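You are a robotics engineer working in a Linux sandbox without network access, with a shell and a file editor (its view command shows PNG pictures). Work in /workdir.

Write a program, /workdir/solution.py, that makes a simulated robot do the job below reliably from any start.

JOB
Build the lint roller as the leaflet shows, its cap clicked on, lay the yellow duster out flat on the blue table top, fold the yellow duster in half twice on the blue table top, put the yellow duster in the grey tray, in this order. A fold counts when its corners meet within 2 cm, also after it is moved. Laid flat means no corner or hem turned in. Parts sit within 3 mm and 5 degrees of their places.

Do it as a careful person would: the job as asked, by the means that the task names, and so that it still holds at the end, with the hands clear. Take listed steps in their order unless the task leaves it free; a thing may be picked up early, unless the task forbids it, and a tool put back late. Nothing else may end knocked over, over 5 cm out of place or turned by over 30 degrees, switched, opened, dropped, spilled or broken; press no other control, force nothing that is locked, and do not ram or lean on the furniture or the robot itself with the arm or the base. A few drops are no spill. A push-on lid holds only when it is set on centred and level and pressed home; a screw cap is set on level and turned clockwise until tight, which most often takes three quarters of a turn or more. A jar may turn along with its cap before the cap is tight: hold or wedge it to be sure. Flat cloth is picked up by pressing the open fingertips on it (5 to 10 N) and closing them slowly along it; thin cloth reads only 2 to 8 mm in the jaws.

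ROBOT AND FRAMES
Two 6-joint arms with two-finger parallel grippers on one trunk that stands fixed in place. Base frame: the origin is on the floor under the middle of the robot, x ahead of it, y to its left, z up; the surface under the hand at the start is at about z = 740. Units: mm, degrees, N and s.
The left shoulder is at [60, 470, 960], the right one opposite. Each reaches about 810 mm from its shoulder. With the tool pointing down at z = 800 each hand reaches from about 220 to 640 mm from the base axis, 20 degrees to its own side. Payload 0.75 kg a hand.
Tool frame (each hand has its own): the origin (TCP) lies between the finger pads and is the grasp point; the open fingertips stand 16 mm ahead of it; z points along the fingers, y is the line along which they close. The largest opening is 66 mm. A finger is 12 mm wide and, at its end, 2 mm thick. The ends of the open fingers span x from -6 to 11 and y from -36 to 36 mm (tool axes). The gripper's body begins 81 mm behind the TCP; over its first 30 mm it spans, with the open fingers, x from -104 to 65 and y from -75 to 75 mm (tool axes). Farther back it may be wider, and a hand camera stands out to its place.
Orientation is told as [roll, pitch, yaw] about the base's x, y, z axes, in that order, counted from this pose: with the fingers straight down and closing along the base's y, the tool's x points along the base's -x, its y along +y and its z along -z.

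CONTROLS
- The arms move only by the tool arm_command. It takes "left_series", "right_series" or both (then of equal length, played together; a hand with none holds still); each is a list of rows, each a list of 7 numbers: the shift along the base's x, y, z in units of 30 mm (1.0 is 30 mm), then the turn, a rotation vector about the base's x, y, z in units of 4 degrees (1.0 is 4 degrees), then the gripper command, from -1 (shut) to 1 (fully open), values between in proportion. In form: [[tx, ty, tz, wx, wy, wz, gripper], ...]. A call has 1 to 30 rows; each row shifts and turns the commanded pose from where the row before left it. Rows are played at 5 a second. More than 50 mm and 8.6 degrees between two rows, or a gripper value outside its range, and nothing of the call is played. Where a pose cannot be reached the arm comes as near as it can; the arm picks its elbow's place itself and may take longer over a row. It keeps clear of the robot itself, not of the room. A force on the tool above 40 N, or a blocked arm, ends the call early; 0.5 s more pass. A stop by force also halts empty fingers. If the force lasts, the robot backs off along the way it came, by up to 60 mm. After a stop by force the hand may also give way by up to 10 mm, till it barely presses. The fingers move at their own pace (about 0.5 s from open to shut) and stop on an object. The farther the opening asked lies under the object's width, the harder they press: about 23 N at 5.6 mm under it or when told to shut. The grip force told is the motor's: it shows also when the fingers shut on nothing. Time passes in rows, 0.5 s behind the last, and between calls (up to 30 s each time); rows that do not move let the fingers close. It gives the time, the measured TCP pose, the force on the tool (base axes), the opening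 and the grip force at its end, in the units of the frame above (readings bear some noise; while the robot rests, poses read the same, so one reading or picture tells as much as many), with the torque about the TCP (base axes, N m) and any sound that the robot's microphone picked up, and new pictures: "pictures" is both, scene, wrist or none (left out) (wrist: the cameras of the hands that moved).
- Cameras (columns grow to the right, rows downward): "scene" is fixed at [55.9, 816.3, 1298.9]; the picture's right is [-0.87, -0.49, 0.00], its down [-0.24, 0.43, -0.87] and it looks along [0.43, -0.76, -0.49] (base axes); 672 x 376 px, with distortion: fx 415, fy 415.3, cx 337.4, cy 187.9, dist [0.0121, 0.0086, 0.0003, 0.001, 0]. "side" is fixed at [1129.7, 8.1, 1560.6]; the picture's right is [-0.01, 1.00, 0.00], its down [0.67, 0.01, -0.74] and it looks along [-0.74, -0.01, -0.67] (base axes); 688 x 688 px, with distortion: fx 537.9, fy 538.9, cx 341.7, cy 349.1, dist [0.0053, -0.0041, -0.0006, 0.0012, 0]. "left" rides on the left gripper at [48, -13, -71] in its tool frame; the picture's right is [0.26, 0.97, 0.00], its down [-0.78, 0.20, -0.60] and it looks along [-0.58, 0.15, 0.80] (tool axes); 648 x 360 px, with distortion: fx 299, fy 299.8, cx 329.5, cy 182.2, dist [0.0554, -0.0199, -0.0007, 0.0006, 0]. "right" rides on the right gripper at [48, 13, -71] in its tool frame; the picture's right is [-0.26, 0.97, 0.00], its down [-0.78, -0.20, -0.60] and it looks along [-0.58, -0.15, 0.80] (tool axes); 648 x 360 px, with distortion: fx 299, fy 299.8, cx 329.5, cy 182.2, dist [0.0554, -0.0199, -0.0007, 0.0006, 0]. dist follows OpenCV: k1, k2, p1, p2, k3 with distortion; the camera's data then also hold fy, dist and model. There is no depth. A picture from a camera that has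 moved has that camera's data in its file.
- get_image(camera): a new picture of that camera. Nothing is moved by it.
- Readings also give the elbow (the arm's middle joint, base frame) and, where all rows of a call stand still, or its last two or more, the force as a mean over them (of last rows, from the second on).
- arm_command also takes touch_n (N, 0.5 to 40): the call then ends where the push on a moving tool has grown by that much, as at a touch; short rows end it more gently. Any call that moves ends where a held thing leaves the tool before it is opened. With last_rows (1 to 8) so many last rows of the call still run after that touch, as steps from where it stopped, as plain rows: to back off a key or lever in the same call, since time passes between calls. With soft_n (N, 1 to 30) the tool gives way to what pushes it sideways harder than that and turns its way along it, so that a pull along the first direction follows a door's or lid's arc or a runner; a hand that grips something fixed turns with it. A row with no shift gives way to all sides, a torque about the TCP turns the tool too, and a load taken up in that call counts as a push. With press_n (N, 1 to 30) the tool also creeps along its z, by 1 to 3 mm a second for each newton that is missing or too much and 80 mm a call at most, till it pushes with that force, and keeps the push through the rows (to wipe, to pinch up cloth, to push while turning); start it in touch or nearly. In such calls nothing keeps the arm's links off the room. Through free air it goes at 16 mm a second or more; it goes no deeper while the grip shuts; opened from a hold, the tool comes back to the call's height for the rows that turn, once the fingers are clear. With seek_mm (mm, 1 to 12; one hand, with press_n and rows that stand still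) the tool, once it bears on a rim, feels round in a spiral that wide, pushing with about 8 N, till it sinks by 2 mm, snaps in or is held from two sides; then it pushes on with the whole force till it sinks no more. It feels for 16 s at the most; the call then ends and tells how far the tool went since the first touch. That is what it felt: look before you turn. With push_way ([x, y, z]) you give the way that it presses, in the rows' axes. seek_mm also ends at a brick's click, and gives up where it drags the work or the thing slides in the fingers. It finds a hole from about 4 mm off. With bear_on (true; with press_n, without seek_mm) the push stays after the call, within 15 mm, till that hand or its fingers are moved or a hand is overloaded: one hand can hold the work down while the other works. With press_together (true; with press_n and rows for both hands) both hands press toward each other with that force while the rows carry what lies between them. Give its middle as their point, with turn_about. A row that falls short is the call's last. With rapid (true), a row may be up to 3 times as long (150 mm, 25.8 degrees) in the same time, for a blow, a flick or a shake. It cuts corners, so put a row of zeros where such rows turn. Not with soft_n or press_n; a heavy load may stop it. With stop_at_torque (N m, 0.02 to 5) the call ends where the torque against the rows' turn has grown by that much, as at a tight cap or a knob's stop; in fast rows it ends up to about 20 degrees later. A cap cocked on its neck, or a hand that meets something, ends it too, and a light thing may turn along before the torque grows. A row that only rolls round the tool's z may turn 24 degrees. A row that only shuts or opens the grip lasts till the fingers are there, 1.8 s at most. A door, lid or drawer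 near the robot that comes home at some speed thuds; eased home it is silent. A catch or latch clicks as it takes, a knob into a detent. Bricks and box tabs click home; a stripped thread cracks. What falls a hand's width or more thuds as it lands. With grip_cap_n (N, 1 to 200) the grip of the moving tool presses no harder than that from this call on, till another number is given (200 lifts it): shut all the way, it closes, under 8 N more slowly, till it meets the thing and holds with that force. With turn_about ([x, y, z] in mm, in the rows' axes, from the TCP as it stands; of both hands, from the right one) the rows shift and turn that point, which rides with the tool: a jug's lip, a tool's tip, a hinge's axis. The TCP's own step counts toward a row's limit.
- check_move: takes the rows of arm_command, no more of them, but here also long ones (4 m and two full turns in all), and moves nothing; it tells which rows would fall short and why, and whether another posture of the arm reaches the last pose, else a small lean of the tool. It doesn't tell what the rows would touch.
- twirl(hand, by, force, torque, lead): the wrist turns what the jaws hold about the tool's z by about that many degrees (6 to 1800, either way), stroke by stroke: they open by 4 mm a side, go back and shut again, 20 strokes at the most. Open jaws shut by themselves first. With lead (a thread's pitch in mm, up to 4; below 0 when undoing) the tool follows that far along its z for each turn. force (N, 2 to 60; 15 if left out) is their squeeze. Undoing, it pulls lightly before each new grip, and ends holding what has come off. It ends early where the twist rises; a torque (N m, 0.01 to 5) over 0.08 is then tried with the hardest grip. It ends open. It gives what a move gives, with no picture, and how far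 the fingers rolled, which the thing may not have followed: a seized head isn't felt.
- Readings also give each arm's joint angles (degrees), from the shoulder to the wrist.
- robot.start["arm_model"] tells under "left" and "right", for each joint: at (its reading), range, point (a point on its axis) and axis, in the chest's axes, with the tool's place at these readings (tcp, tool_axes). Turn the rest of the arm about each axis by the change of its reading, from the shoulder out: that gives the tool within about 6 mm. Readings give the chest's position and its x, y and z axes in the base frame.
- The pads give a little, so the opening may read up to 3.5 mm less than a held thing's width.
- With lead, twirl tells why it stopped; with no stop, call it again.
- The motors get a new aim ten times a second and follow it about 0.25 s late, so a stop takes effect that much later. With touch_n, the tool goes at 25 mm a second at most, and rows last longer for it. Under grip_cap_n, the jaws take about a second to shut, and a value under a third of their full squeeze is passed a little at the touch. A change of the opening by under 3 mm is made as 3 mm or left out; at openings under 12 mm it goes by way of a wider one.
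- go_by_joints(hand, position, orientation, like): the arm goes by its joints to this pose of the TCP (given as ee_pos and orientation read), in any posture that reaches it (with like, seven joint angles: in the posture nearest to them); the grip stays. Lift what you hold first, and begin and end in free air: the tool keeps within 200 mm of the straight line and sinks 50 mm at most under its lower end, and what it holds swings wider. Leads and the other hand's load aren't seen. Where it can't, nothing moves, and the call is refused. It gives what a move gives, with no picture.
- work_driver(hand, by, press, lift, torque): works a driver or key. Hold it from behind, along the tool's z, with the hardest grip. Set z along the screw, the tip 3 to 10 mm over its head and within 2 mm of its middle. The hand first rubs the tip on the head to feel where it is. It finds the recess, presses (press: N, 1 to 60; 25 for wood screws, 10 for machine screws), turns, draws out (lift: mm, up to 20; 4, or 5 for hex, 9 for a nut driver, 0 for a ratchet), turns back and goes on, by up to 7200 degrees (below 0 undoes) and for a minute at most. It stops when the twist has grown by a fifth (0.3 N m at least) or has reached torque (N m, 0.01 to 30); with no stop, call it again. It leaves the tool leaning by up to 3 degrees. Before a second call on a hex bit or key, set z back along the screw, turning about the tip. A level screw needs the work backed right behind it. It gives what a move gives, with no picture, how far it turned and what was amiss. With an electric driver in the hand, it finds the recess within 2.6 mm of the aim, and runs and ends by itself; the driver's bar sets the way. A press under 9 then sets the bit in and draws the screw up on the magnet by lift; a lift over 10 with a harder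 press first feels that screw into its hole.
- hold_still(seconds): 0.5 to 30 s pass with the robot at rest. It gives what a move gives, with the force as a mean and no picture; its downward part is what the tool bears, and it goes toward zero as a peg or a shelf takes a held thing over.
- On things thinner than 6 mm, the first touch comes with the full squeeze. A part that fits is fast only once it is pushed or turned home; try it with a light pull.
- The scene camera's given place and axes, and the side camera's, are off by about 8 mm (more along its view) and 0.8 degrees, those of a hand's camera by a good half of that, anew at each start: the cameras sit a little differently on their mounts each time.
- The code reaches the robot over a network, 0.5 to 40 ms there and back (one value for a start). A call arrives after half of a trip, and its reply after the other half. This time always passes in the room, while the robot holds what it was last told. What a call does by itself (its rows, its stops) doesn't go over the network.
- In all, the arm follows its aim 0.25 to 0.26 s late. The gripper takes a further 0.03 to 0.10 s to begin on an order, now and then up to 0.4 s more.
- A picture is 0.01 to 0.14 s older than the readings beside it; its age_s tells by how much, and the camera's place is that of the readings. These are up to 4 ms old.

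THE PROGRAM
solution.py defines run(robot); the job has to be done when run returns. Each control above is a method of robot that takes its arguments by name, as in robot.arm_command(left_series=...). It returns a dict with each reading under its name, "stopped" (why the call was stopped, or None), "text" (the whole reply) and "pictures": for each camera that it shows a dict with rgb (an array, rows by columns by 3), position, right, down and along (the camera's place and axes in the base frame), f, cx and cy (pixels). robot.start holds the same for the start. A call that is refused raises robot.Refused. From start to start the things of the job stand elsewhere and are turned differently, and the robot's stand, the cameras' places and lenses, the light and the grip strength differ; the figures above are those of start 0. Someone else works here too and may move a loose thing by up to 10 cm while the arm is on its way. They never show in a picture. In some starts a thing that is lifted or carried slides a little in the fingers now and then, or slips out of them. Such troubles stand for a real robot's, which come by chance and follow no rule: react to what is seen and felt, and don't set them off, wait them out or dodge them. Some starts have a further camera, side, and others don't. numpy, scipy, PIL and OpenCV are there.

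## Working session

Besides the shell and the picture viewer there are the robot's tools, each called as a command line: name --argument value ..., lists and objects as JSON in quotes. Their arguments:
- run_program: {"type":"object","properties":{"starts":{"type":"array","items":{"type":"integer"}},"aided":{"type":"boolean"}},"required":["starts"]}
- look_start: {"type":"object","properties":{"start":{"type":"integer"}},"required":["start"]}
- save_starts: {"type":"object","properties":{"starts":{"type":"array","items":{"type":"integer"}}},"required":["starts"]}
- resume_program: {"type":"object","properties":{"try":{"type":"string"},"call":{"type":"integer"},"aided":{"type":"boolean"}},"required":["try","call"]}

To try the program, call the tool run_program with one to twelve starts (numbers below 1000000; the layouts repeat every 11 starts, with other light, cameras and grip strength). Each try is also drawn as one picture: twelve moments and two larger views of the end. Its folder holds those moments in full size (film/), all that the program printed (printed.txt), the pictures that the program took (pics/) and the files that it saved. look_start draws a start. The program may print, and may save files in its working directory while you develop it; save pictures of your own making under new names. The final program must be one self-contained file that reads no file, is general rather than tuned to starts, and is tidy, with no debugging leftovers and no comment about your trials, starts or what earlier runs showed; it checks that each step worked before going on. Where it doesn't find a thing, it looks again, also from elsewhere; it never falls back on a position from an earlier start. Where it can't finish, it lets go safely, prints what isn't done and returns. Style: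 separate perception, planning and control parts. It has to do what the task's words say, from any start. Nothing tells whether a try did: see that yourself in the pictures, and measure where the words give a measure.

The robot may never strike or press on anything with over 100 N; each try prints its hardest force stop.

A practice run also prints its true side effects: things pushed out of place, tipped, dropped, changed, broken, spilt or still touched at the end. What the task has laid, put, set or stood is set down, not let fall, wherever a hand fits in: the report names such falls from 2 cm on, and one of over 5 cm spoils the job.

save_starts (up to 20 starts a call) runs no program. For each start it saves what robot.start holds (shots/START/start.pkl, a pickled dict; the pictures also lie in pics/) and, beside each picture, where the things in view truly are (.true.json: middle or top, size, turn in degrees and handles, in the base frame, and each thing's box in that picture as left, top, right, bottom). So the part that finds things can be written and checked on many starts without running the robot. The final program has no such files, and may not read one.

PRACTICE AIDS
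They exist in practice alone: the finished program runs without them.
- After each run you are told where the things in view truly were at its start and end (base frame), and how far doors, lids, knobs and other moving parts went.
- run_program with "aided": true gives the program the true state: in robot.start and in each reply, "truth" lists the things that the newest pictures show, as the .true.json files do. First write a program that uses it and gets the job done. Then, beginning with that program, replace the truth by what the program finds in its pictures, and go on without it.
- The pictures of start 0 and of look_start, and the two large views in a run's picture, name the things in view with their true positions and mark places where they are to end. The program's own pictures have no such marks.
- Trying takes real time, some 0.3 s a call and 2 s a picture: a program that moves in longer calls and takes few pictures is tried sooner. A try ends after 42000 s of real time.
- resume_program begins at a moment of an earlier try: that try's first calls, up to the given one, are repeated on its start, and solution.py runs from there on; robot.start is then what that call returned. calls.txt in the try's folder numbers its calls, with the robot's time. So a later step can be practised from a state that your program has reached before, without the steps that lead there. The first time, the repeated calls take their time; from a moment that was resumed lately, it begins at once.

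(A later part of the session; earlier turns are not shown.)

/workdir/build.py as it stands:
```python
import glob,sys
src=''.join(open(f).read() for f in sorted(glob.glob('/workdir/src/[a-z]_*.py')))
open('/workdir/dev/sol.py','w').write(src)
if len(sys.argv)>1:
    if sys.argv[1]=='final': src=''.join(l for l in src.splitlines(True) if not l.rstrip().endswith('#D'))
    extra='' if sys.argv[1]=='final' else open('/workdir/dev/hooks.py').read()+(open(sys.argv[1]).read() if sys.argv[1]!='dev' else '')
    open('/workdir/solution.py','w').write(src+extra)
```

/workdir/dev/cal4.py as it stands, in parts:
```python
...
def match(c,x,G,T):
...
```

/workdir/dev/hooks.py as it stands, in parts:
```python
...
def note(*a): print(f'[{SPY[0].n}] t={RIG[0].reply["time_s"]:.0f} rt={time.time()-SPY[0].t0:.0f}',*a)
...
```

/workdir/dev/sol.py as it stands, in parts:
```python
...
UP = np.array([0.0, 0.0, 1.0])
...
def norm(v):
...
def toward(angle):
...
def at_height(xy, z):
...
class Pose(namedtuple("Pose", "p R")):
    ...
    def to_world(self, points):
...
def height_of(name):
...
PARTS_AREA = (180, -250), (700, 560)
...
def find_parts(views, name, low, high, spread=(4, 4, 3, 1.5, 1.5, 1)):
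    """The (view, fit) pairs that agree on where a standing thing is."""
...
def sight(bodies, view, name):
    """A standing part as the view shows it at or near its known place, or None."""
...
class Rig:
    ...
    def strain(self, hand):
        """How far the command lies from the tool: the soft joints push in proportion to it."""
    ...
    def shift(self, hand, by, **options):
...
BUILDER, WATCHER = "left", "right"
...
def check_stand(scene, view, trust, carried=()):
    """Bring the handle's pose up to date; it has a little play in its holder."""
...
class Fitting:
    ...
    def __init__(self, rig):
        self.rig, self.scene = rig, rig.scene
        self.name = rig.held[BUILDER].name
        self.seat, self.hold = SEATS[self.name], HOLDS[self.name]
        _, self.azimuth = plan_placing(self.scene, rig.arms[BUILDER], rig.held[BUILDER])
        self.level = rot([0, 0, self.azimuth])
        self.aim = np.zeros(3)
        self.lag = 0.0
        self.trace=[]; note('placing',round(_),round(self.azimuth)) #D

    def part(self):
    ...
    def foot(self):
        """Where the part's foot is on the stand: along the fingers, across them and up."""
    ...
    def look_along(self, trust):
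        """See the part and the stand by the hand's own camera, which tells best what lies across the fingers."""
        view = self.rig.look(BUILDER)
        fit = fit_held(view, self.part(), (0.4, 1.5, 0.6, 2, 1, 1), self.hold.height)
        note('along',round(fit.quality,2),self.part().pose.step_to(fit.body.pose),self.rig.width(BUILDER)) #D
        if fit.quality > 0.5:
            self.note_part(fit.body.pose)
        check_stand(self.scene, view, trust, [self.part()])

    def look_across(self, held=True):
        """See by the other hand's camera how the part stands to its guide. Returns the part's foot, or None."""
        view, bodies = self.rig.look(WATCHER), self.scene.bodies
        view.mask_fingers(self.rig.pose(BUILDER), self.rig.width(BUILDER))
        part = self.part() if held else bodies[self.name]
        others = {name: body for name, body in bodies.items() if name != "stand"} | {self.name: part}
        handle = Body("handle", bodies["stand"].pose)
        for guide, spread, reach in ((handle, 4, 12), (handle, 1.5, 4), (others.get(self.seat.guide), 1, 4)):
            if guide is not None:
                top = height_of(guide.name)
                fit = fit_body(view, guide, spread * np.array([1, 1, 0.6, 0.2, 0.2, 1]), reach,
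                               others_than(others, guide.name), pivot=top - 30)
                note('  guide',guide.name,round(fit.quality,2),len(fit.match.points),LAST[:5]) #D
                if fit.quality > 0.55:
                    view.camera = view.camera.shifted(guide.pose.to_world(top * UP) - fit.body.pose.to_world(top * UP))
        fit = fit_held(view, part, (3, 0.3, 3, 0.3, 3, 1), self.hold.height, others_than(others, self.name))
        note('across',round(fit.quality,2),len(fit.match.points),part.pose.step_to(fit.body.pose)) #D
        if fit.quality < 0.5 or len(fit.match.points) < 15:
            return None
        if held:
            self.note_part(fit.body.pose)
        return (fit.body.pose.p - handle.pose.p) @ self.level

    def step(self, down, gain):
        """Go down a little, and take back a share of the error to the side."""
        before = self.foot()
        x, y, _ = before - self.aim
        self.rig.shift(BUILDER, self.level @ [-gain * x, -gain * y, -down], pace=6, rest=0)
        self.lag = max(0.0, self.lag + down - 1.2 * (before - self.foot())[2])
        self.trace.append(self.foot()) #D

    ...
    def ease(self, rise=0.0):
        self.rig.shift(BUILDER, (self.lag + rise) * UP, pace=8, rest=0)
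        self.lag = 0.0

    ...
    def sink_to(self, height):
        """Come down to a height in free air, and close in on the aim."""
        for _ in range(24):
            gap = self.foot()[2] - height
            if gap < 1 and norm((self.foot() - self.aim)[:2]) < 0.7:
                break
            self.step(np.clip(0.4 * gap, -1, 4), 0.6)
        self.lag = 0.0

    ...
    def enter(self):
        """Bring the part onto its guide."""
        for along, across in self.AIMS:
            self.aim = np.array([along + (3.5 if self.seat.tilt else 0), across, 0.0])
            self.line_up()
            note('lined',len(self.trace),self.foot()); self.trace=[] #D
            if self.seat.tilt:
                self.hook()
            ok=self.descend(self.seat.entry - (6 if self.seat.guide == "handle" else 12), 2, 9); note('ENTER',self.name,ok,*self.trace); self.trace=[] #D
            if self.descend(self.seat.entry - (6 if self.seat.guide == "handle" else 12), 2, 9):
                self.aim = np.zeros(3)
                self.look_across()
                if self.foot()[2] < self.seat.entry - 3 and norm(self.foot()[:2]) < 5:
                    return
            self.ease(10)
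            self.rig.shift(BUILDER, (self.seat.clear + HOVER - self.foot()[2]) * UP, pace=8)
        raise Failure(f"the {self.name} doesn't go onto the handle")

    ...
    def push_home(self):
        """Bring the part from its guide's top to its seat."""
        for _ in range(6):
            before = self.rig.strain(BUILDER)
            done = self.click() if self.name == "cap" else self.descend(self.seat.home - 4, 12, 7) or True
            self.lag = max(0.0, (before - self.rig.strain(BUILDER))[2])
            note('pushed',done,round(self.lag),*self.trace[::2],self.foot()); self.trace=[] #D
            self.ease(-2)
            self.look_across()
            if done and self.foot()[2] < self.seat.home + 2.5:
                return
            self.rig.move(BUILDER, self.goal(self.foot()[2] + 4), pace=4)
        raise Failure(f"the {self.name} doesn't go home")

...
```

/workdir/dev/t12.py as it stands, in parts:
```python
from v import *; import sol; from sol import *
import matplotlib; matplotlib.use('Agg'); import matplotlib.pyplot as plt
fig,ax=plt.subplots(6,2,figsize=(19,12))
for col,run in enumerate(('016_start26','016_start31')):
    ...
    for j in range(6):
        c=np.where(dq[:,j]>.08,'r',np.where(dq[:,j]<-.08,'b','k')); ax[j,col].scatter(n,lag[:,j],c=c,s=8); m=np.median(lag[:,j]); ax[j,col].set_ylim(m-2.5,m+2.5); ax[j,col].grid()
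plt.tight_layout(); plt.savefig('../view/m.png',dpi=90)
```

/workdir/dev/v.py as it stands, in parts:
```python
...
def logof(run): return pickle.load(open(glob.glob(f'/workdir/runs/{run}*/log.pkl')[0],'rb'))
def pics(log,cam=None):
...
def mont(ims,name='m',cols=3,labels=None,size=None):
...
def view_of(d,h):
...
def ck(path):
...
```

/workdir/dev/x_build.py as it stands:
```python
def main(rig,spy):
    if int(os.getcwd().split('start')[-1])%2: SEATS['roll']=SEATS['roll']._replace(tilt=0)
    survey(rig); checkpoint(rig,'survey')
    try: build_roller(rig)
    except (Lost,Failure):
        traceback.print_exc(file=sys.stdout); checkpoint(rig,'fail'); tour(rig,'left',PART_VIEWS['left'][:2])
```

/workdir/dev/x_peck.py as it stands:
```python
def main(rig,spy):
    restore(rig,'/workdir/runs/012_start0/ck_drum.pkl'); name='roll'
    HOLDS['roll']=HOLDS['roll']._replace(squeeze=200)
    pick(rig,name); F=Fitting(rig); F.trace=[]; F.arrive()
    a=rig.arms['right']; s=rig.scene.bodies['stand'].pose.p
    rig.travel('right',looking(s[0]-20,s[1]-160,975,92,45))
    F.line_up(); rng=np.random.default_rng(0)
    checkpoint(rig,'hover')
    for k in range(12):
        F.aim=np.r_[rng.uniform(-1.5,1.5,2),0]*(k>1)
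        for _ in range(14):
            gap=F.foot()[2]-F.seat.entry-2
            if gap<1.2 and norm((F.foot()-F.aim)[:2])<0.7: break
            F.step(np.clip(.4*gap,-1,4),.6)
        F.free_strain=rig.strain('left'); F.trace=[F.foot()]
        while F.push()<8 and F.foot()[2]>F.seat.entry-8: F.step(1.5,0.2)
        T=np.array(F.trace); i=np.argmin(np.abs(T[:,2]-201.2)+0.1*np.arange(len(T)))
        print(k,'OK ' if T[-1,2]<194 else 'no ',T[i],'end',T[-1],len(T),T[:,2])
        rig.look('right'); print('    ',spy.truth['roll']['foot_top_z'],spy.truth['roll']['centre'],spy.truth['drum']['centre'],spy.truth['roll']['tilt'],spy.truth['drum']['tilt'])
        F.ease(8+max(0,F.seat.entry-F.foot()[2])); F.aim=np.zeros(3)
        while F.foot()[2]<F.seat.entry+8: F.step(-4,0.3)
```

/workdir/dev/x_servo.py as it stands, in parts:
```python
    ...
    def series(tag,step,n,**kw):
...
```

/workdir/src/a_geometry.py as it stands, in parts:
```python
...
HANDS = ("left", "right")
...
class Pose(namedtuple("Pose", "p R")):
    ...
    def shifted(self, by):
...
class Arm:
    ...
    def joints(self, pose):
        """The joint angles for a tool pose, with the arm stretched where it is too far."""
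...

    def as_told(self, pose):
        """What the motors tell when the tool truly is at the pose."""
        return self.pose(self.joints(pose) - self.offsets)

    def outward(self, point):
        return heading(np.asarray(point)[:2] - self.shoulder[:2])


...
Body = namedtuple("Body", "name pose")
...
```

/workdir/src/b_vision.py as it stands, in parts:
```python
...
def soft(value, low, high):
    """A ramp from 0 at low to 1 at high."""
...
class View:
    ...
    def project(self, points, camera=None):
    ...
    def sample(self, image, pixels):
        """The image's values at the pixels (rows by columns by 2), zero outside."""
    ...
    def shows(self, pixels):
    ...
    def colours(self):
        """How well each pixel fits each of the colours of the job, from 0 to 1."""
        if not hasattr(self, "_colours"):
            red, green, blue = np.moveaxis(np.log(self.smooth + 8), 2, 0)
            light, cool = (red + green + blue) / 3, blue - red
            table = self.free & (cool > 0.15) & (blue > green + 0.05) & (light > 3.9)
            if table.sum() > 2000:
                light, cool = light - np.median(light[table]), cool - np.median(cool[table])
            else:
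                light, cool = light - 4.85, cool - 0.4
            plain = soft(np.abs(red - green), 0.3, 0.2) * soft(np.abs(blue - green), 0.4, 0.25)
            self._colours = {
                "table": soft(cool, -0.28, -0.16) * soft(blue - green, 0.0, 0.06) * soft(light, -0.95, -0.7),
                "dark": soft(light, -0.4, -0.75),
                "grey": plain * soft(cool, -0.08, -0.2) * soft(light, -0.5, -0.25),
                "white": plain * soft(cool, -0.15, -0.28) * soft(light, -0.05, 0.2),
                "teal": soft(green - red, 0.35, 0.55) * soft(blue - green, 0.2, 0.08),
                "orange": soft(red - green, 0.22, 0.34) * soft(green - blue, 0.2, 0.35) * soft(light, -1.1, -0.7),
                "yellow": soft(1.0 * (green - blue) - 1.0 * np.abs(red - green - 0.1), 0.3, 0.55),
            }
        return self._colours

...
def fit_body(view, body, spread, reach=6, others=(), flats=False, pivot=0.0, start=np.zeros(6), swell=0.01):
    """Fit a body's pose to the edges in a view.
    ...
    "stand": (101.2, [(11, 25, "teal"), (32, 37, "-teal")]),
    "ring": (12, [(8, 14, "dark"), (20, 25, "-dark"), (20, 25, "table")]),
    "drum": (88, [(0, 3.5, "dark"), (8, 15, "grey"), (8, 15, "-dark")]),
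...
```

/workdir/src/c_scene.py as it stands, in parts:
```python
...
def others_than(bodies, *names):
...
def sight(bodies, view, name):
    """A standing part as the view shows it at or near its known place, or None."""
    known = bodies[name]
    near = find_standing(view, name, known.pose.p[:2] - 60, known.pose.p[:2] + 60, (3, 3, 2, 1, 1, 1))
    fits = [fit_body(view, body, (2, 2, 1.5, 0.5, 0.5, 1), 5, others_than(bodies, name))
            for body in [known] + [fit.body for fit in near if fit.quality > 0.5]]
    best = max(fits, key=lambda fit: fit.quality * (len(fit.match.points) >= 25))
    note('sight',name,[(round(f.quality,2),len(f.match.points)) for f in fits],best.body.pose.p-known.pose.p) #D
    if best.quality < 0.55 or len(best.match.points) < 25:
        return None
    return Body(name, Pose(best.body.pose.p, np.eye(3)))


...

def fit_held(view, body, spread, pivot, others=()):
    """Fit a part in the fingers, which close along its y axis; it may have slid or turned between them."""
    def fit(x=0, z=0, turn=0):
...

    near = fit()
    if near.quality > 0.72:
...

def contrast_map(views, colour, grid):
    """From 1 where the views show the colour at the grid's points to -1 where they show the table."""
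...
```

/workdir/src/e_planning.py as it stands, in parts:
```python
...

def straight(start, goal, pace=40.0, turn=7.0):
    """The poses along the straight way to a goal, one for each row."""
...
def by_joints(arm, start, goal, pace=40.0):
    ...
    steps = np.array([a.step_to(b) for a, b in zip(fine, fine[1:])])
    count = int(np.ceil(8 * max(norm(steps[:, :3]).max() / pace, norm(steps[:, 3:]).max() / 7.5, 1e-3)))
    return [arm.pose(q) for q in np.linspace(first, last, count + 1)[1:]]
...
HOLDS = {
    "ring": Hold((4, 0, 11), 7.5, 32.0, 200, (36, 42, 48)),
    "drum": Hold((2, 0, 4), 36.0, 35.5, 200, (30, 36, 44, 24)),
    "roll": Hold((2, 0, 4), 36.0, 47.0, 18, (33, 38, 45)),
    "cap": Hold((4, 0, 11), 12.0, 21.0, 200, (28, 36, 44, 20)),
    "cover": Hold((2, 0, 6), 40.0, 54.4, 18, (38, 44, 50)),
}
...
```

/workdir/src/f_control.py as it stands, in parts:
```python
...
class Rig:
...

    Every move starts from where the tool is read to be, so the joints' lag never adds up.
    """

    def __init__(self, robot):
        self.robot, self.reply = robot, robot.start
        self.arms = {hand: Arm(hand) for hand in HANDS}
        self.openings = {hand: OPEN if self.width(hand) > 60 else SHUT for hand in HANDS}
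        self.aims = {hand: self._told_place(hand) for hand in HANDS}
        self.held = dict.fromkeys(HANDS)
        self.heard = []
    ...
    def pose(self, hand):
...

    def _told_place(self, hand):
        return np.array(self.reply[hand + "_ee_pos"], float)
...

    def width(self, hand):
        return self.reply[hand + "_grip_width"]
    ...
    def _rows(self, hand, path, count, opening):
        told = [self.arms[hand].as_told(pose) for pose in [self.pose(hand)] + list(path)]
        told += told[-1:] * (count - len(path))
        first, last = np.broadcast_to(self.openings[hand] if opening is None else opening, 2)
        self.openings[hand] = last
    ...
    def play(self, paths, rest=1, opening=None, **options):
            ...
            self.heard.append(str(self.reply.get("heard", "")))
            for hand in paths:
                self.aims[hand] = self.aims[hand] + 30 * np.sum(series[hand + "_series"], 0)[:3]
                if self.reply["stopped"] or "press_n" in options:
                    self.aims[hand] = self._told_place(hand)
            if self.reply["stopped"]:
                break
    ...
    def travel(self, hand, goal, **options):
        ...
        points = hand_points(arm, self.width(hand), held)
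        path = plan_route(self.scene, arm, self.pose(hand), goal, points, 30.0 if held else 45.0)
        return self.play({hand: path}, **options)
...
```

View /workdir/view/m.png

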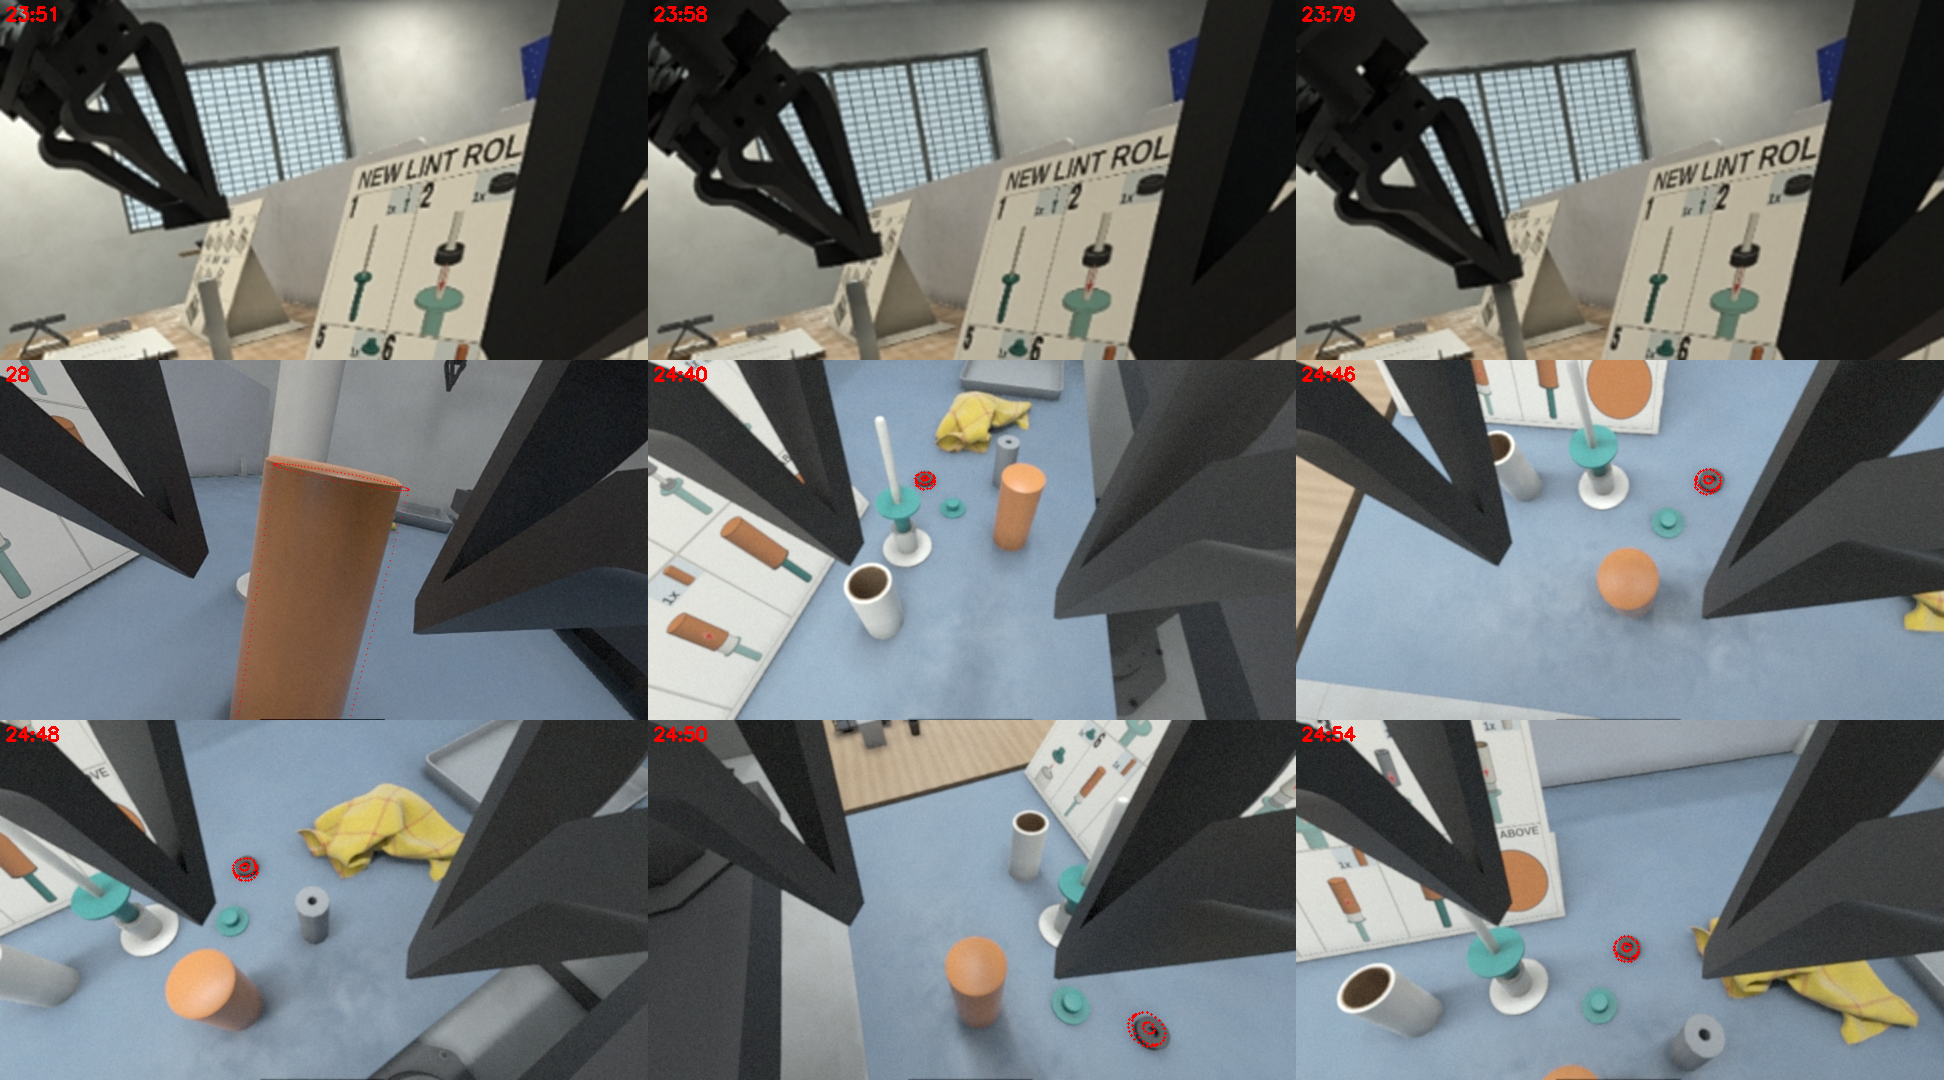

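```bash
cd /workdir/dev && cat >> v.py <<'E'
def scatter(x,y,c,xr,yr,size=(760,170),step=None):
    im=np.full((size[1],size[0],3),255,np.uint8)
    f=lambda a,b:(int((a-xr[0])/(xr[1]-xr[0])*size[0]),int((yr[1]-b)/(yr[1]-yr[0])*size[1]))
    if step:
        for g in np.arange(np.ceil(yr[0]/step)*step,yr[1],step): cv2.line(im,f(xr[0],g),f(xr[1],g),(215,215,215)); cv2.putText(im,f'{g:.1f}',f(xr[0],g),0,.35,(0,0,0))
    for a,b,k in zip(x,y,c): cv2.circle(im,f(a,b),2,{'r':(255,0,0),'b':(0,0,255),'k':(0,0,0),'g':(0,160,0)}[k],-1)
    im[0]=0; im[:,0]=0
    return im
E
python3 - <<'E'
s=open('t12.py').read()
s=s.replace("import matplotlib; matplotlib.use('Agg'); import matplotlib.pyplot as plt\nfig,ax=plt.subplots(6,2,figsize=(19,12))","P={}")
s=s[:s.index("; ax[j,col].scatter")]+"; m=np.median(lag[:,j]); w=(1,1.5,1.5,2,2,2)[j]; P[j,col]=scatter(n,lag[:,j],c,(0,n.max()),(m-w,m+w),step=.5)\nmont([P[j,c] for j in range(6) for c in (0,1)],cols=2)\n"
open('t12.py','w').write(s)
E
python3 t12.py
```

```text
(no output)
```

View /workdir/view/m.png

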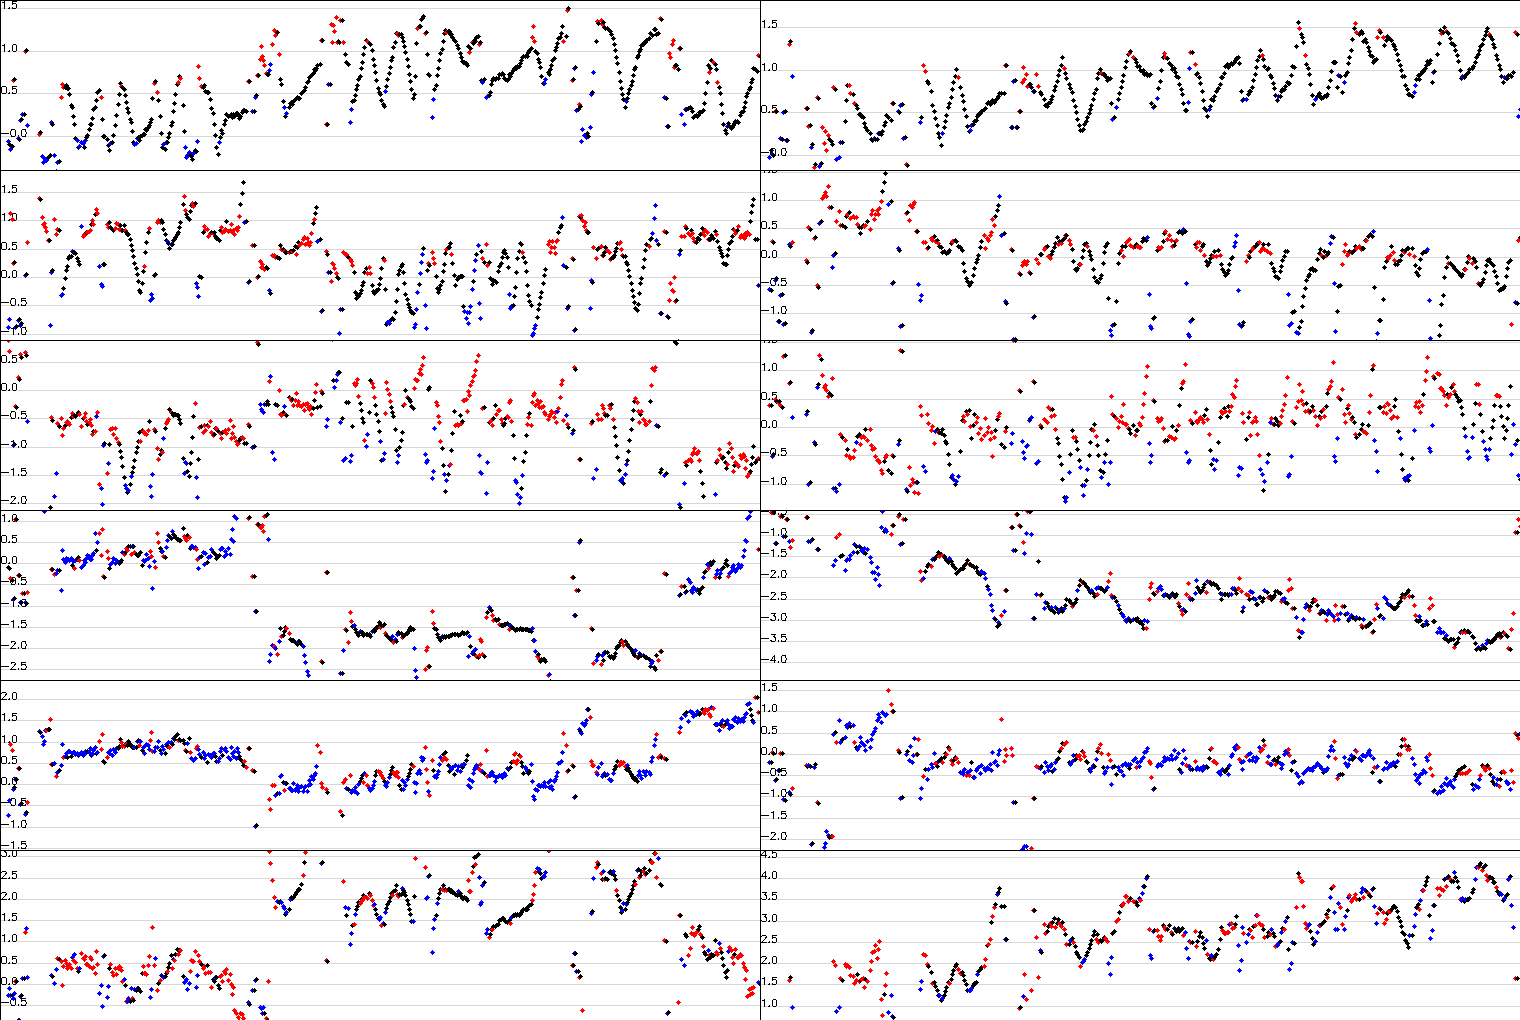

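```bash
cd /workdir && python3 - <<'E'
p='src/f_control.py'; s=open(p).read()
s=s.replace('''    Every move starts from where the tool is read to be, so the joints' lag never adds up.
    """
''','''    Every move starts from where the tool is read to be, so the joints' lag never adds up.
    """

    # How far the command of each joint must turn back before friction lets the joint follow.
    DEAD_BAND = np.array([0.6, 0.9, 0.9, 0.1, 0.1, 0.1])
''')
s=s.replace('''        self.aims = {hand: self._told_place(hand) for hand in HANDS}
''','''        self.ways = {hand: np.zeros(6) for hand in HANDS}
''')
a=s.index('    def _told_place'); b=s.index('    def width(')
s=s[:a]+s[b:]
s=s.replace('''        told = [self.arms[hand].as_told(pose) for pose in [self.pose(hand)] + list(path)]
        told += told[-1:] * (count - len(path))
''','''        arm = self.arms[hand]
        angles = [arm.joints(pose) - arm.offsets for pose in [self.pose(hand)] + list(path)]
        told, first_ways, turning = [arm.pose(angles[0])], self.ways[hand], angles[0]
        for q in angles[1:]:
            moved = np.abs(q - turning) > 0.04
            self.ways[hand] = np.where(moved, np.sign(q - turning), self.ways[hand])
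            turning = np.where(moved, q, turning)
            told.append(arm.pose(q + (self.ways[hand] - first_ways) * self.DEAD_BAND / 2))
        told += told[-1:] * (count - len(path))
''')
s=s.replace('''            for hand in paths:
                self.aims[hand] = self.aims[hand] + 30 * np.sum(series[hand + "_series"], 0)[:3]
                if self.reply["stopped"] or "press_n" in options:
                    self.aims[hand] = self._told_place(hand)
''','')
s=s.replace("30.0 if held else 45.0","28.0 if held else 38.0")
open(p,'w').write(s)

p='src/a_geometry.py'; s=open(p).read()
a=s.index('    def as_told('); b=s.index('    def outward(')
s=s[:a]+s[b:]
open(p,'w').write(s)

p='src/e_planning.py'; s=open(p).read()
s=s.replace('47.0, 18, (33','47.0, 6, (33').replace('54.4, 18,','54.4, 12,')
s=s.replace('def straight(start, goal, pace=40.0, turn=7.0)','def straight(start, goal, pace=38.0, turn=6.2)').replace("max() / 7.5","max() / 6.2")
open(p,'w').write(s)

p='src/c_scene.py'; s=open(p).read()
s=s.replace('''    fits = [fit_body(view, body, (2, 2, 1.5, 0.5, 0.5, 1), 5, others_than(bodies, name))
            for body in [known] + [fit.body for fit in near if fit.quality > 0.5]]
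''','''    guesses = [Body(name, known.pose.shifted([x, y, 0])) for x, y in product((0, -5, 5), repeat=2)]
    fits = [fit_body(view, body, (2, 2, 2, 0.7, 0.7, 1), 8, others_than(bodies, name))
            for body in guesses + [fit.body for fit in near if fit.quality > 0.4]]
''')
s=s.replace("[(round(f.quality,2),len(f.match.points)) for f in fits]","round(best.quality,2),len(best.match.points)")
a=s.index('def fit_held('); b=s.index('def contrast_map(')
s=s[:a]+'''def fit_held(view, body, spread, others=(), search=True):
    """Fit a part in the fingers, which close along its y axis; it may have slid or turned between them."""
    def fit(x=0, z=0, turn=0, wider=0.0):
        return fit_body(view, body, spread + wider * np.array([1, 0, 1, 0, 2, 0]), 6 if search else 4, others,
                        flats=True, pivot=HOLDS[body.name].height, start=[x, 0, z, 0, turn, 0], swell=0.3)

    near = fit()
    if near.quality > 0.66 or not search:
        return near
    far = max((fit(*start, wider=6.0) for start in product((-6, 0, 6), (-12, -6, 0, 6), (-12, 0, 12))),
              key=lambda fit: fit.quality * (len(fit.match.points) > 0.7 * len(near.match.points)))
    return far if far.quality > max(near.quality + 0.12, 0.6) else near


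'''+s[b:]
open(p,'w').write(s)
E
grep -h "along" runs/016_*/out.txt | awk '{print $5}' | sort -n | head -30 | tr '\n' ' '; echo; for n in ring cap; do for s in 20 21 22 25 26 27 28 29 30 31; do awk "/grasp $n/{f=1} /SEATED $n/{f=0} f" runs/016_start$s/out.txt | grep "across\|ENTER" | head -3 | sed -E 's/.*rt=[0-9]+ //; s/(ENTER [a-z]+ [A-Za-z]+).*/\1/; s/  +/ /g; s/across//' | tr '\n' ';'; echo; done; done
```

```text
0.54 0.55 0.58 0.58 0.59 0.59 0.6 0.6 0.61 0.62 0.62 0.62 0.62 0.62 0.62 0.63 0.65 0.66 0.67 0.72 0.72 0.72 0.73 0.73 0.73 0.74 0.74 0.74 0.75 0.75 
 1.0 33 [ 0.9 -0. 0.3 0. -0.9 0. ]; 0.82 33 [-0.1 0. -0.7 0. 0.7 -0. ];ENTER ring True;
 1.0 32 [ 0.5 -0. -0.2 -0. -0.1 -0. ]; 0.97 29 [ 0.5 -0. 0. -0. -0.1 -0. ];ENTER ring True;
 0.92 38 [ 0.1 0. -0.6 0. 0.4 -0. ]; 0.94 33 [ 0.5 -0. -0. 0. -0.9 0. ];ENTER ring True;
 0.93 30 [ 1.3 0. 0.3 0. 0.5 -0. ]; 0.97 30 [-0. 0. 0.1 0. 0. 0. ];ENTER ring True;
 0.81 59 [-12.3 0. -15.2 0. 16.1 -0. ]; 0.75 42 [-3.2 0. 7.3 0. 10.8 -0. ];ENTER ring True;
 1.0 29 [-0.1 -0. -0.6 -0. 0.3 0. ]; 1.0 22 [-0.1 -0. -0. -0. -0.1 -0. ];ENTER ring False;
 0.97 29 [ 0.1 0. 0.6 -0. 0.1 0. ]; 0.97 32 [-0.2 0. -0.1 -0. 0.4 0. ];ENTER ring True;
 1.0 38 [ 1.1 -0. -0.6 0. 0.4 -0. ]; 0.93 29 [-0.3 -0. 0.1 0. -0.5 0. ];ENTER ring False;
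 0.96 28 [ 0.9 -0. -0.3 -0. 0.9 0. ]; 0.9 30 [-0.2 0. -0. 0. -0.4 0. ];ENTER ring True;
 0.93 29 [ 0.8 -0. -0.2 0. -0.1 0. ]; 1.0 30 [-0.1 -0. -0.2 -0. 0.5 0. ];ENTER ring True;
 0.78 91 [ 0.2 -0. -0.1 -0. -0.6 -0. ]; 0.87 89 [ 0.1 0. 0.1 0.1 -0.1 0. ];ENTER cap True;

 0.88 92 [ 1.3 -0. 0.1 0. -1.3 0. ]; 0.87 91 [-0.1 0. -0.3 0.1 0.7 -0. ];ENTER cap True;
 0.88 80 [ 0.4 0. 0.7 0. -0.8 0. ]; 0.84 80 [-0.1 0. -0.2 0.1 0.2 -0. ];ENTER cap True;
 0.84 82 [ 0.7 -0. -0. -0. -0.2 -0. ]; 0.86 83 [ 0.2 0. 0. -0. -0.8 -0. ];ENTER cap True;
 0.78 92 [-0.1 -0. -0.1 -0. -0.3 -0. ]; 0.88 86 [ 0.5 0. 0.1 0. -0.6 0. ];ENTER cap True;
 0.89 92 [ 0.2 0. 0.3 0.1 -1. 0. ]; 0.83 89 [ 0.1 0. -0.3 0.1 0.2 -0. ];ENTER cap False;

 0.87 112 [ 0.6 -0. -0.1 -0. -0.6 -0. ]; 0.84 83 [-0.2 0. 0.2 0.1 0.4 -0. ];ENTER cap True;
```

```bash
cd /workdir && python3 build.py && cd dev && cat > t13.py <<'E'
from v import *; import sol; from sol import *
np.set_printoptions(precision=2)
for s in range(20,32):
    L=logof(f'016_start{s}'); st=ck(f'016_start{s}/ck_survey.pkl'); out={'ring':[],'drum':[],'roll':[],'cap':[]}
    for d in L[:33]:
        for h in HANDS:
            if h in d.get('pictures',{}) and 'arms' in d:
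                d['arms']=st['arms']; v=view_of(d,h)
                lg=np.log(v.smooth+8); light=lg.mean(2); tb=v.free&(v.colours['table']>.9)
                if tb.sum()<2000: continue
                for n,r,z in (('ring',11,12),('drum',11,88),('roll',21.6,100)):
                    px=v.project(st['bodies'][n].pose.to_world([at_height(r*toward(a),z) for a in range(0,360,30)]))
                    if v.shows(px).all(): out[n].append(np.median(v.sample(light,px[None]))-np.median(light[tb]))
    print(s,{n:np.percentile(o,(20,50,80)) for n,o in out.items() if o})
E
python3 t13.py
```

```text
20 {'ring': array([-0.59, -0.55, -0.53]), 'drum': array([0.11, 0.16, 0.18]), 'roll': array([0.31, 0.31, 0.31])}
21 {'ring': array([-0.66, -0.48, -0.48]), 'drum': array([0.06, 0.15, 0.2 ]), 'roll': array([0.28, 0.34, 0.43])}
22 {'ring': array([-0.74, -0.7 , -0.67]), 'drum': array([0.11, 0.14, 0.2 ]), 'roll': array([0.36, 0.42, 0.49])}
23 {'ring': array([-0.6 , -0.56, -0.52]), 'drum': array([-0.  ,  0.1 ,  0.13]), 'roll': array([0.37, 0.4 , 0.47])}
24 {'ring': array([-0.61, -0.56, -0.47]), 'drum': array([0.08, 0.19, 0.2 ]), 'roll': array([0.34, 0.39, 0.48])}
25 {'ring': array([-0.59, -0.55, -0.54]), 'drum': array([0.08, 0.14, 0.17]), 'roll': array([0.31, 0.41, 0.45])}
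26 {'ring': array([-0.59, -0.56, -0.51]), 'drum': array([0.05, 0.1 , 0.14]), 'roll': array([0.24, 0.39, 0.41])}
27 {'ring': array([-0.57, -0.53, -0.5 ]), 'drum': array([0.16, 0.22, 0.26]), 'roll': array([0.36, 0.38, 0.47])}
28 {'ring': array([-0.6 , -0.55, -0.51]), 'drum': array([0.16, 0.19, 0.22]), 'roll': array([0.36, 0.53, 0.54])}
29 {'ring': array([-0.68, -0.61, -0.52]), 'drum': array([0.11, 0.19, 0.21]), 'roll': array([0.25, 0.35, 0.41])}
30 {'ring': array([-0.61, -0.58, -0.37]), 'drum': array([0.15, 0.18, 0.21]), 'roll': array([0.25, 0.36, 0.48])}
31 {'ring': array([-0.58, -0.55, -0.53]), 'drum': array([0.11, 0.14, 0.17]), 'roll': array([0.13, 0.13, 0.13])}
```

```bash
cd /workdir && python3 - <<'E'
p='src/b_vision.py'; s=open(p).read()
s=s.replace('"dark": soft(light, -0.4, -0.75),','"dark": soft(light, -0.24, -0.48),')
s=s.replace('"ring": (12, [(8, 14, "dark"), (20, 25, "-dark"), (20, 25, "table")]),','"ring": (12, [(8, 14, "dark"), (21, 27, "-dark"), (21, 27, "table")]),')
s=s.replace('''"table": soft(cool, -0.28, -0.16) * soft(blue - green, 0.0, 0.06) * soft(light, -0.95, -0.7),''','''"table": soft(cool, -0.28, -0.16) * soft(blue - green, 0.0, 0.06) * soft(light, -0.95, -0.7),''')
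open(p,'w').write(s)
p='src/h_roller.py'; s=open(p).read()
s=s.replace("fit = fit_held(view, self.part(), (0.4, 1.5, 0.6, 2, 1, 1), self.hold.height)","fit = fit_held(view, self.part(), (0.4, 1.5, 0.6, 2, 1, 1), others_than(self.scene.bodies))")
s=s.replace('''        fit = fit_held(view, part, (3, 0.3, 3, 0.3, 3, 1), self.hold.height, others_than(others, self.name))''','''        fit = fit_held(view, part, (2, 0.3, 2, 0.3, 2, 1), others_than(others, self.name), height_of(self.name) > 50)''')
s=s.replace("if fit.quality < 0.5 or len(fit.match.points) < 15:","if fit.quality < 0.7 or len(fit.match.points) < 20:")
s=s.replace("self.lag + down - 1.2 * (before","self.lag + down - 1.1 * (before")
s=s.replace('''        for _ in range(24):
            gap = self.foot()[2] - height
            if gap < 1 and norm((self.foot() - self.aim)[:2]) < 0.7:
                break
            self.step(np.clip(0.4 * gap, -1, 4), 0.6)''','''        for _ in range(14):
            gap = self.foot()[2] - height
            if gap < 1 and norm((self.foot() - self.aim)[:2]) < 0.6:
                break
            self.step(np.clip(0.5 * gap, 0, 5), 0.7)''')
s=s.replace('''                self.aim = np.zeros(3)
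                self.look_across()
''','''                self.aim = np.zeros(3)
                self.look_along(0)
                self.look_across()
''')
s=s.replace('''        check_stand(self.scene, view, trust, [self.part()])''','''        if trust:
            check_stand(self.scene, view, trust, [self.part()])''')
s=s.replace('''            before = self.rig.strain(BUILDER)
''','').replace('''            self.lag = max(0.0, (before - self.rig.strain(BUILDER))[2])
''','')
s=s.replace('''            self.ease(-2)
            self.look_across()''','''            self.ease(-4)
            self.look_along(0)
            self.look_across()''')
s=s.replace("self.rig.shift(BUILDER, (self.lag + rise) * UP, pace=8, rest=0)","self.rig.shift(BUILDER, max(self.lag + rise, 0) * UP, pace=8, rest=0)")
s=s.replace("self.ease(10)","self.ease(4)").replace("note('lined',len(self.trace),self.foot())","note('lined',*self.trace)")
open(p,'w').write(s)
E
python3 build.py dev/x_build.py && cd dev && cat > t14.py <<'E'
from v import *; import sol; from sol import *
import sol; sol.note=lambda *a:print(*a)
L=logof('016_start24'); V=[view_of(d,'left') for d in L if d['n']>=34 and 'left' in d.get('pictures',{})]
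print([(round(f.quality,2)) for v,f in find_parts(V,'ring',*PARTS_AREA)])
L=logof('016_start28'); v=view_of([d for d in L if d['n']==402][0],'left'); sight(ck('016_start28/ck_cap.pkl')['bodies'],v,'cover')
for s in (20,23,27,30):
    L=logof(f'016_start{s}'); V=[view_of(d,h) for d in L[:33] for h in HANDS if h in d.get('pictures',{}) and 'arms' in d]
    print(s,{n:[round(float(f.quality),1) for v,f in find_parts(V,n,*PARTS_AREA,spread=(10,10,10,3,3,1))] for n in ('ring','cap','roll','drum')})
E
python3 t14.py
```

```text
[0.51, 0.87, 0.88, 0.88, 0.9, 0.9]
sight cover 0.91 169 [3.9 1.2 1.6]
20 {'ring': [0.5, 0.5, 0.8, 0.9, 0.9, 0.9, 1.0], 'cap': [0.5, 0.7, 0.7, 0.8, 0.8, 0.8, 0.8, 0.9, 0.9], 'roll': [0.7], 'drum': [0.7, 0.8, 0.8, 0.9, 0.9, 0.9, 1.0, 1.0, 1.0]}
23 {'ring': [0.6, 0.9, 0.9, 0.9, 0.9, 0.9, 0.9, 1.0, 1.0], 'cap': [0.6, 0.6, 0.7, 0.7, 0.7, 0.7, 0.8], 'roll': [0.7, 0.7, 0.7, 0.8, 0.8, 1.0, 1.0, 1.0], 'drum': [0.6, 0.9, 0.9, 1.0, 1.0, 1.0, 1.0, 1.0, 1.0]}
27 {'ring': [0.9, 0.9, 0.9, 0.9, 0.9, 0.9, 1.0, 1.0, 1.0], 'cap': [0.7, 0.8, 0.8, 0.9], 'roll': [0.8, 0.8, 0.8, 0.8, 0.9, 0.9, 0.9, 0.9, 1.0], 'drum': [0.7, 0.8, 0.8, 0.9, 0.9, 0.9, 1.0, 1.0, 1.0, 1.0]}
30 {'ring': [0.8, 0.8, 0.9, 0.9, 0.9], 'cap': [0.5, 0.5, 0.6, 0.7, 0.8, 0.8, 0.8], 'roll': [0.7, 0.7, 0.8, 0.9, 0.9], 'drum': [0.6, 0.7, 0.7, 0.7, 0.9, 0.9, 0.9]}
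```

```bash
cd /workdir/dev && cat > t15.py <<'E'
from v import *
ims=[];lab=[]
for run in ('005_start0',):
    L=logof(run)
    P=pics(L,('left','right'))
    for i,c,p in P:
        r=p['rgb'].astype(int); y=((r[...,0]-r[...,2]>50)&(r[...,1]-r[...,2]>40)&(r[...,0]-r[...,1]<60)).mean()
        if y>.035: ims.append(p['rgb'][::-1,::-1]); lab.append(f'{i}{c[0]}')
print(len(ims)); k=np.linspace(0,len(ims)-1,min(12,len(ims))).astype(int)
mont([ims[i] for i in k],cols=3,labels=[lab[i] for i in k])
E
python3 t15.py
```

```text
10
```

View /workdir/view/m.png

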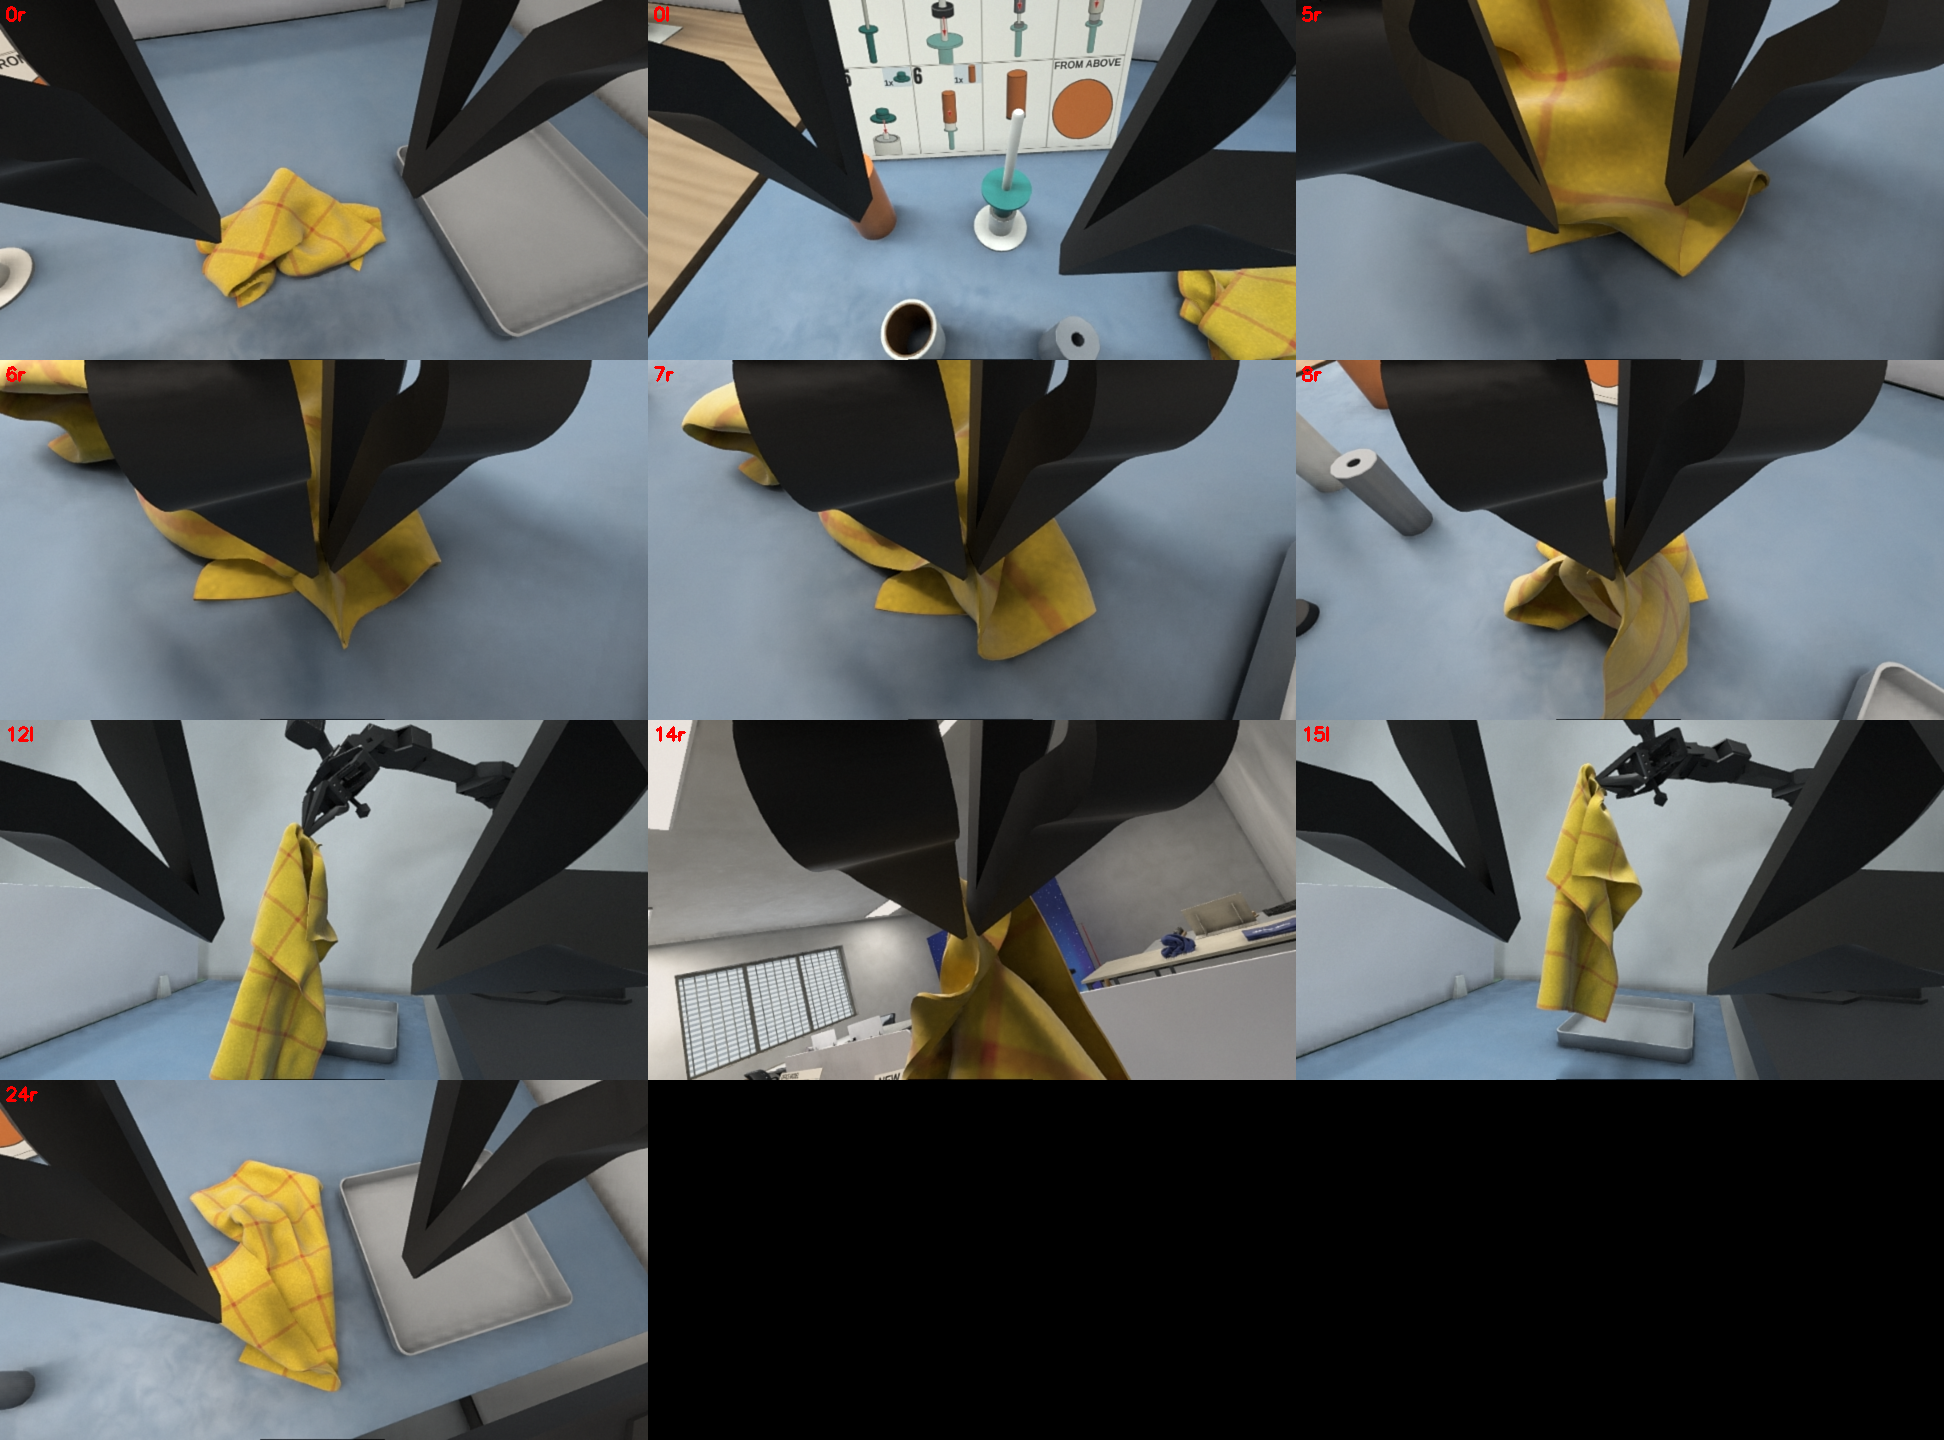

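```bash
cd /workdir/dev && cat > t16.py <<'E'
from v import *
L=logof('005_start0'); g=lambda i,c:L[i]['pictures'][c]['rgb'][::-1,::-1]
ims=[g(24,'right')[70:320,150:400],g(15,'left')[60:310,150:400],g(5,'right')[90:340,220:470]]
def red(i):
    l=np.log(cv2.GaussianBlur(i.astype(np.float32),(0,0),.6)+8); return np.clip((l[...,0]-l[...,1]+.05)*600,0,255).astype(np.uint8)
mont(ims+[red(i) for i in ims],cols=3,size=(620,620))
E
python3 t16.py
```

```text
(no output)
```

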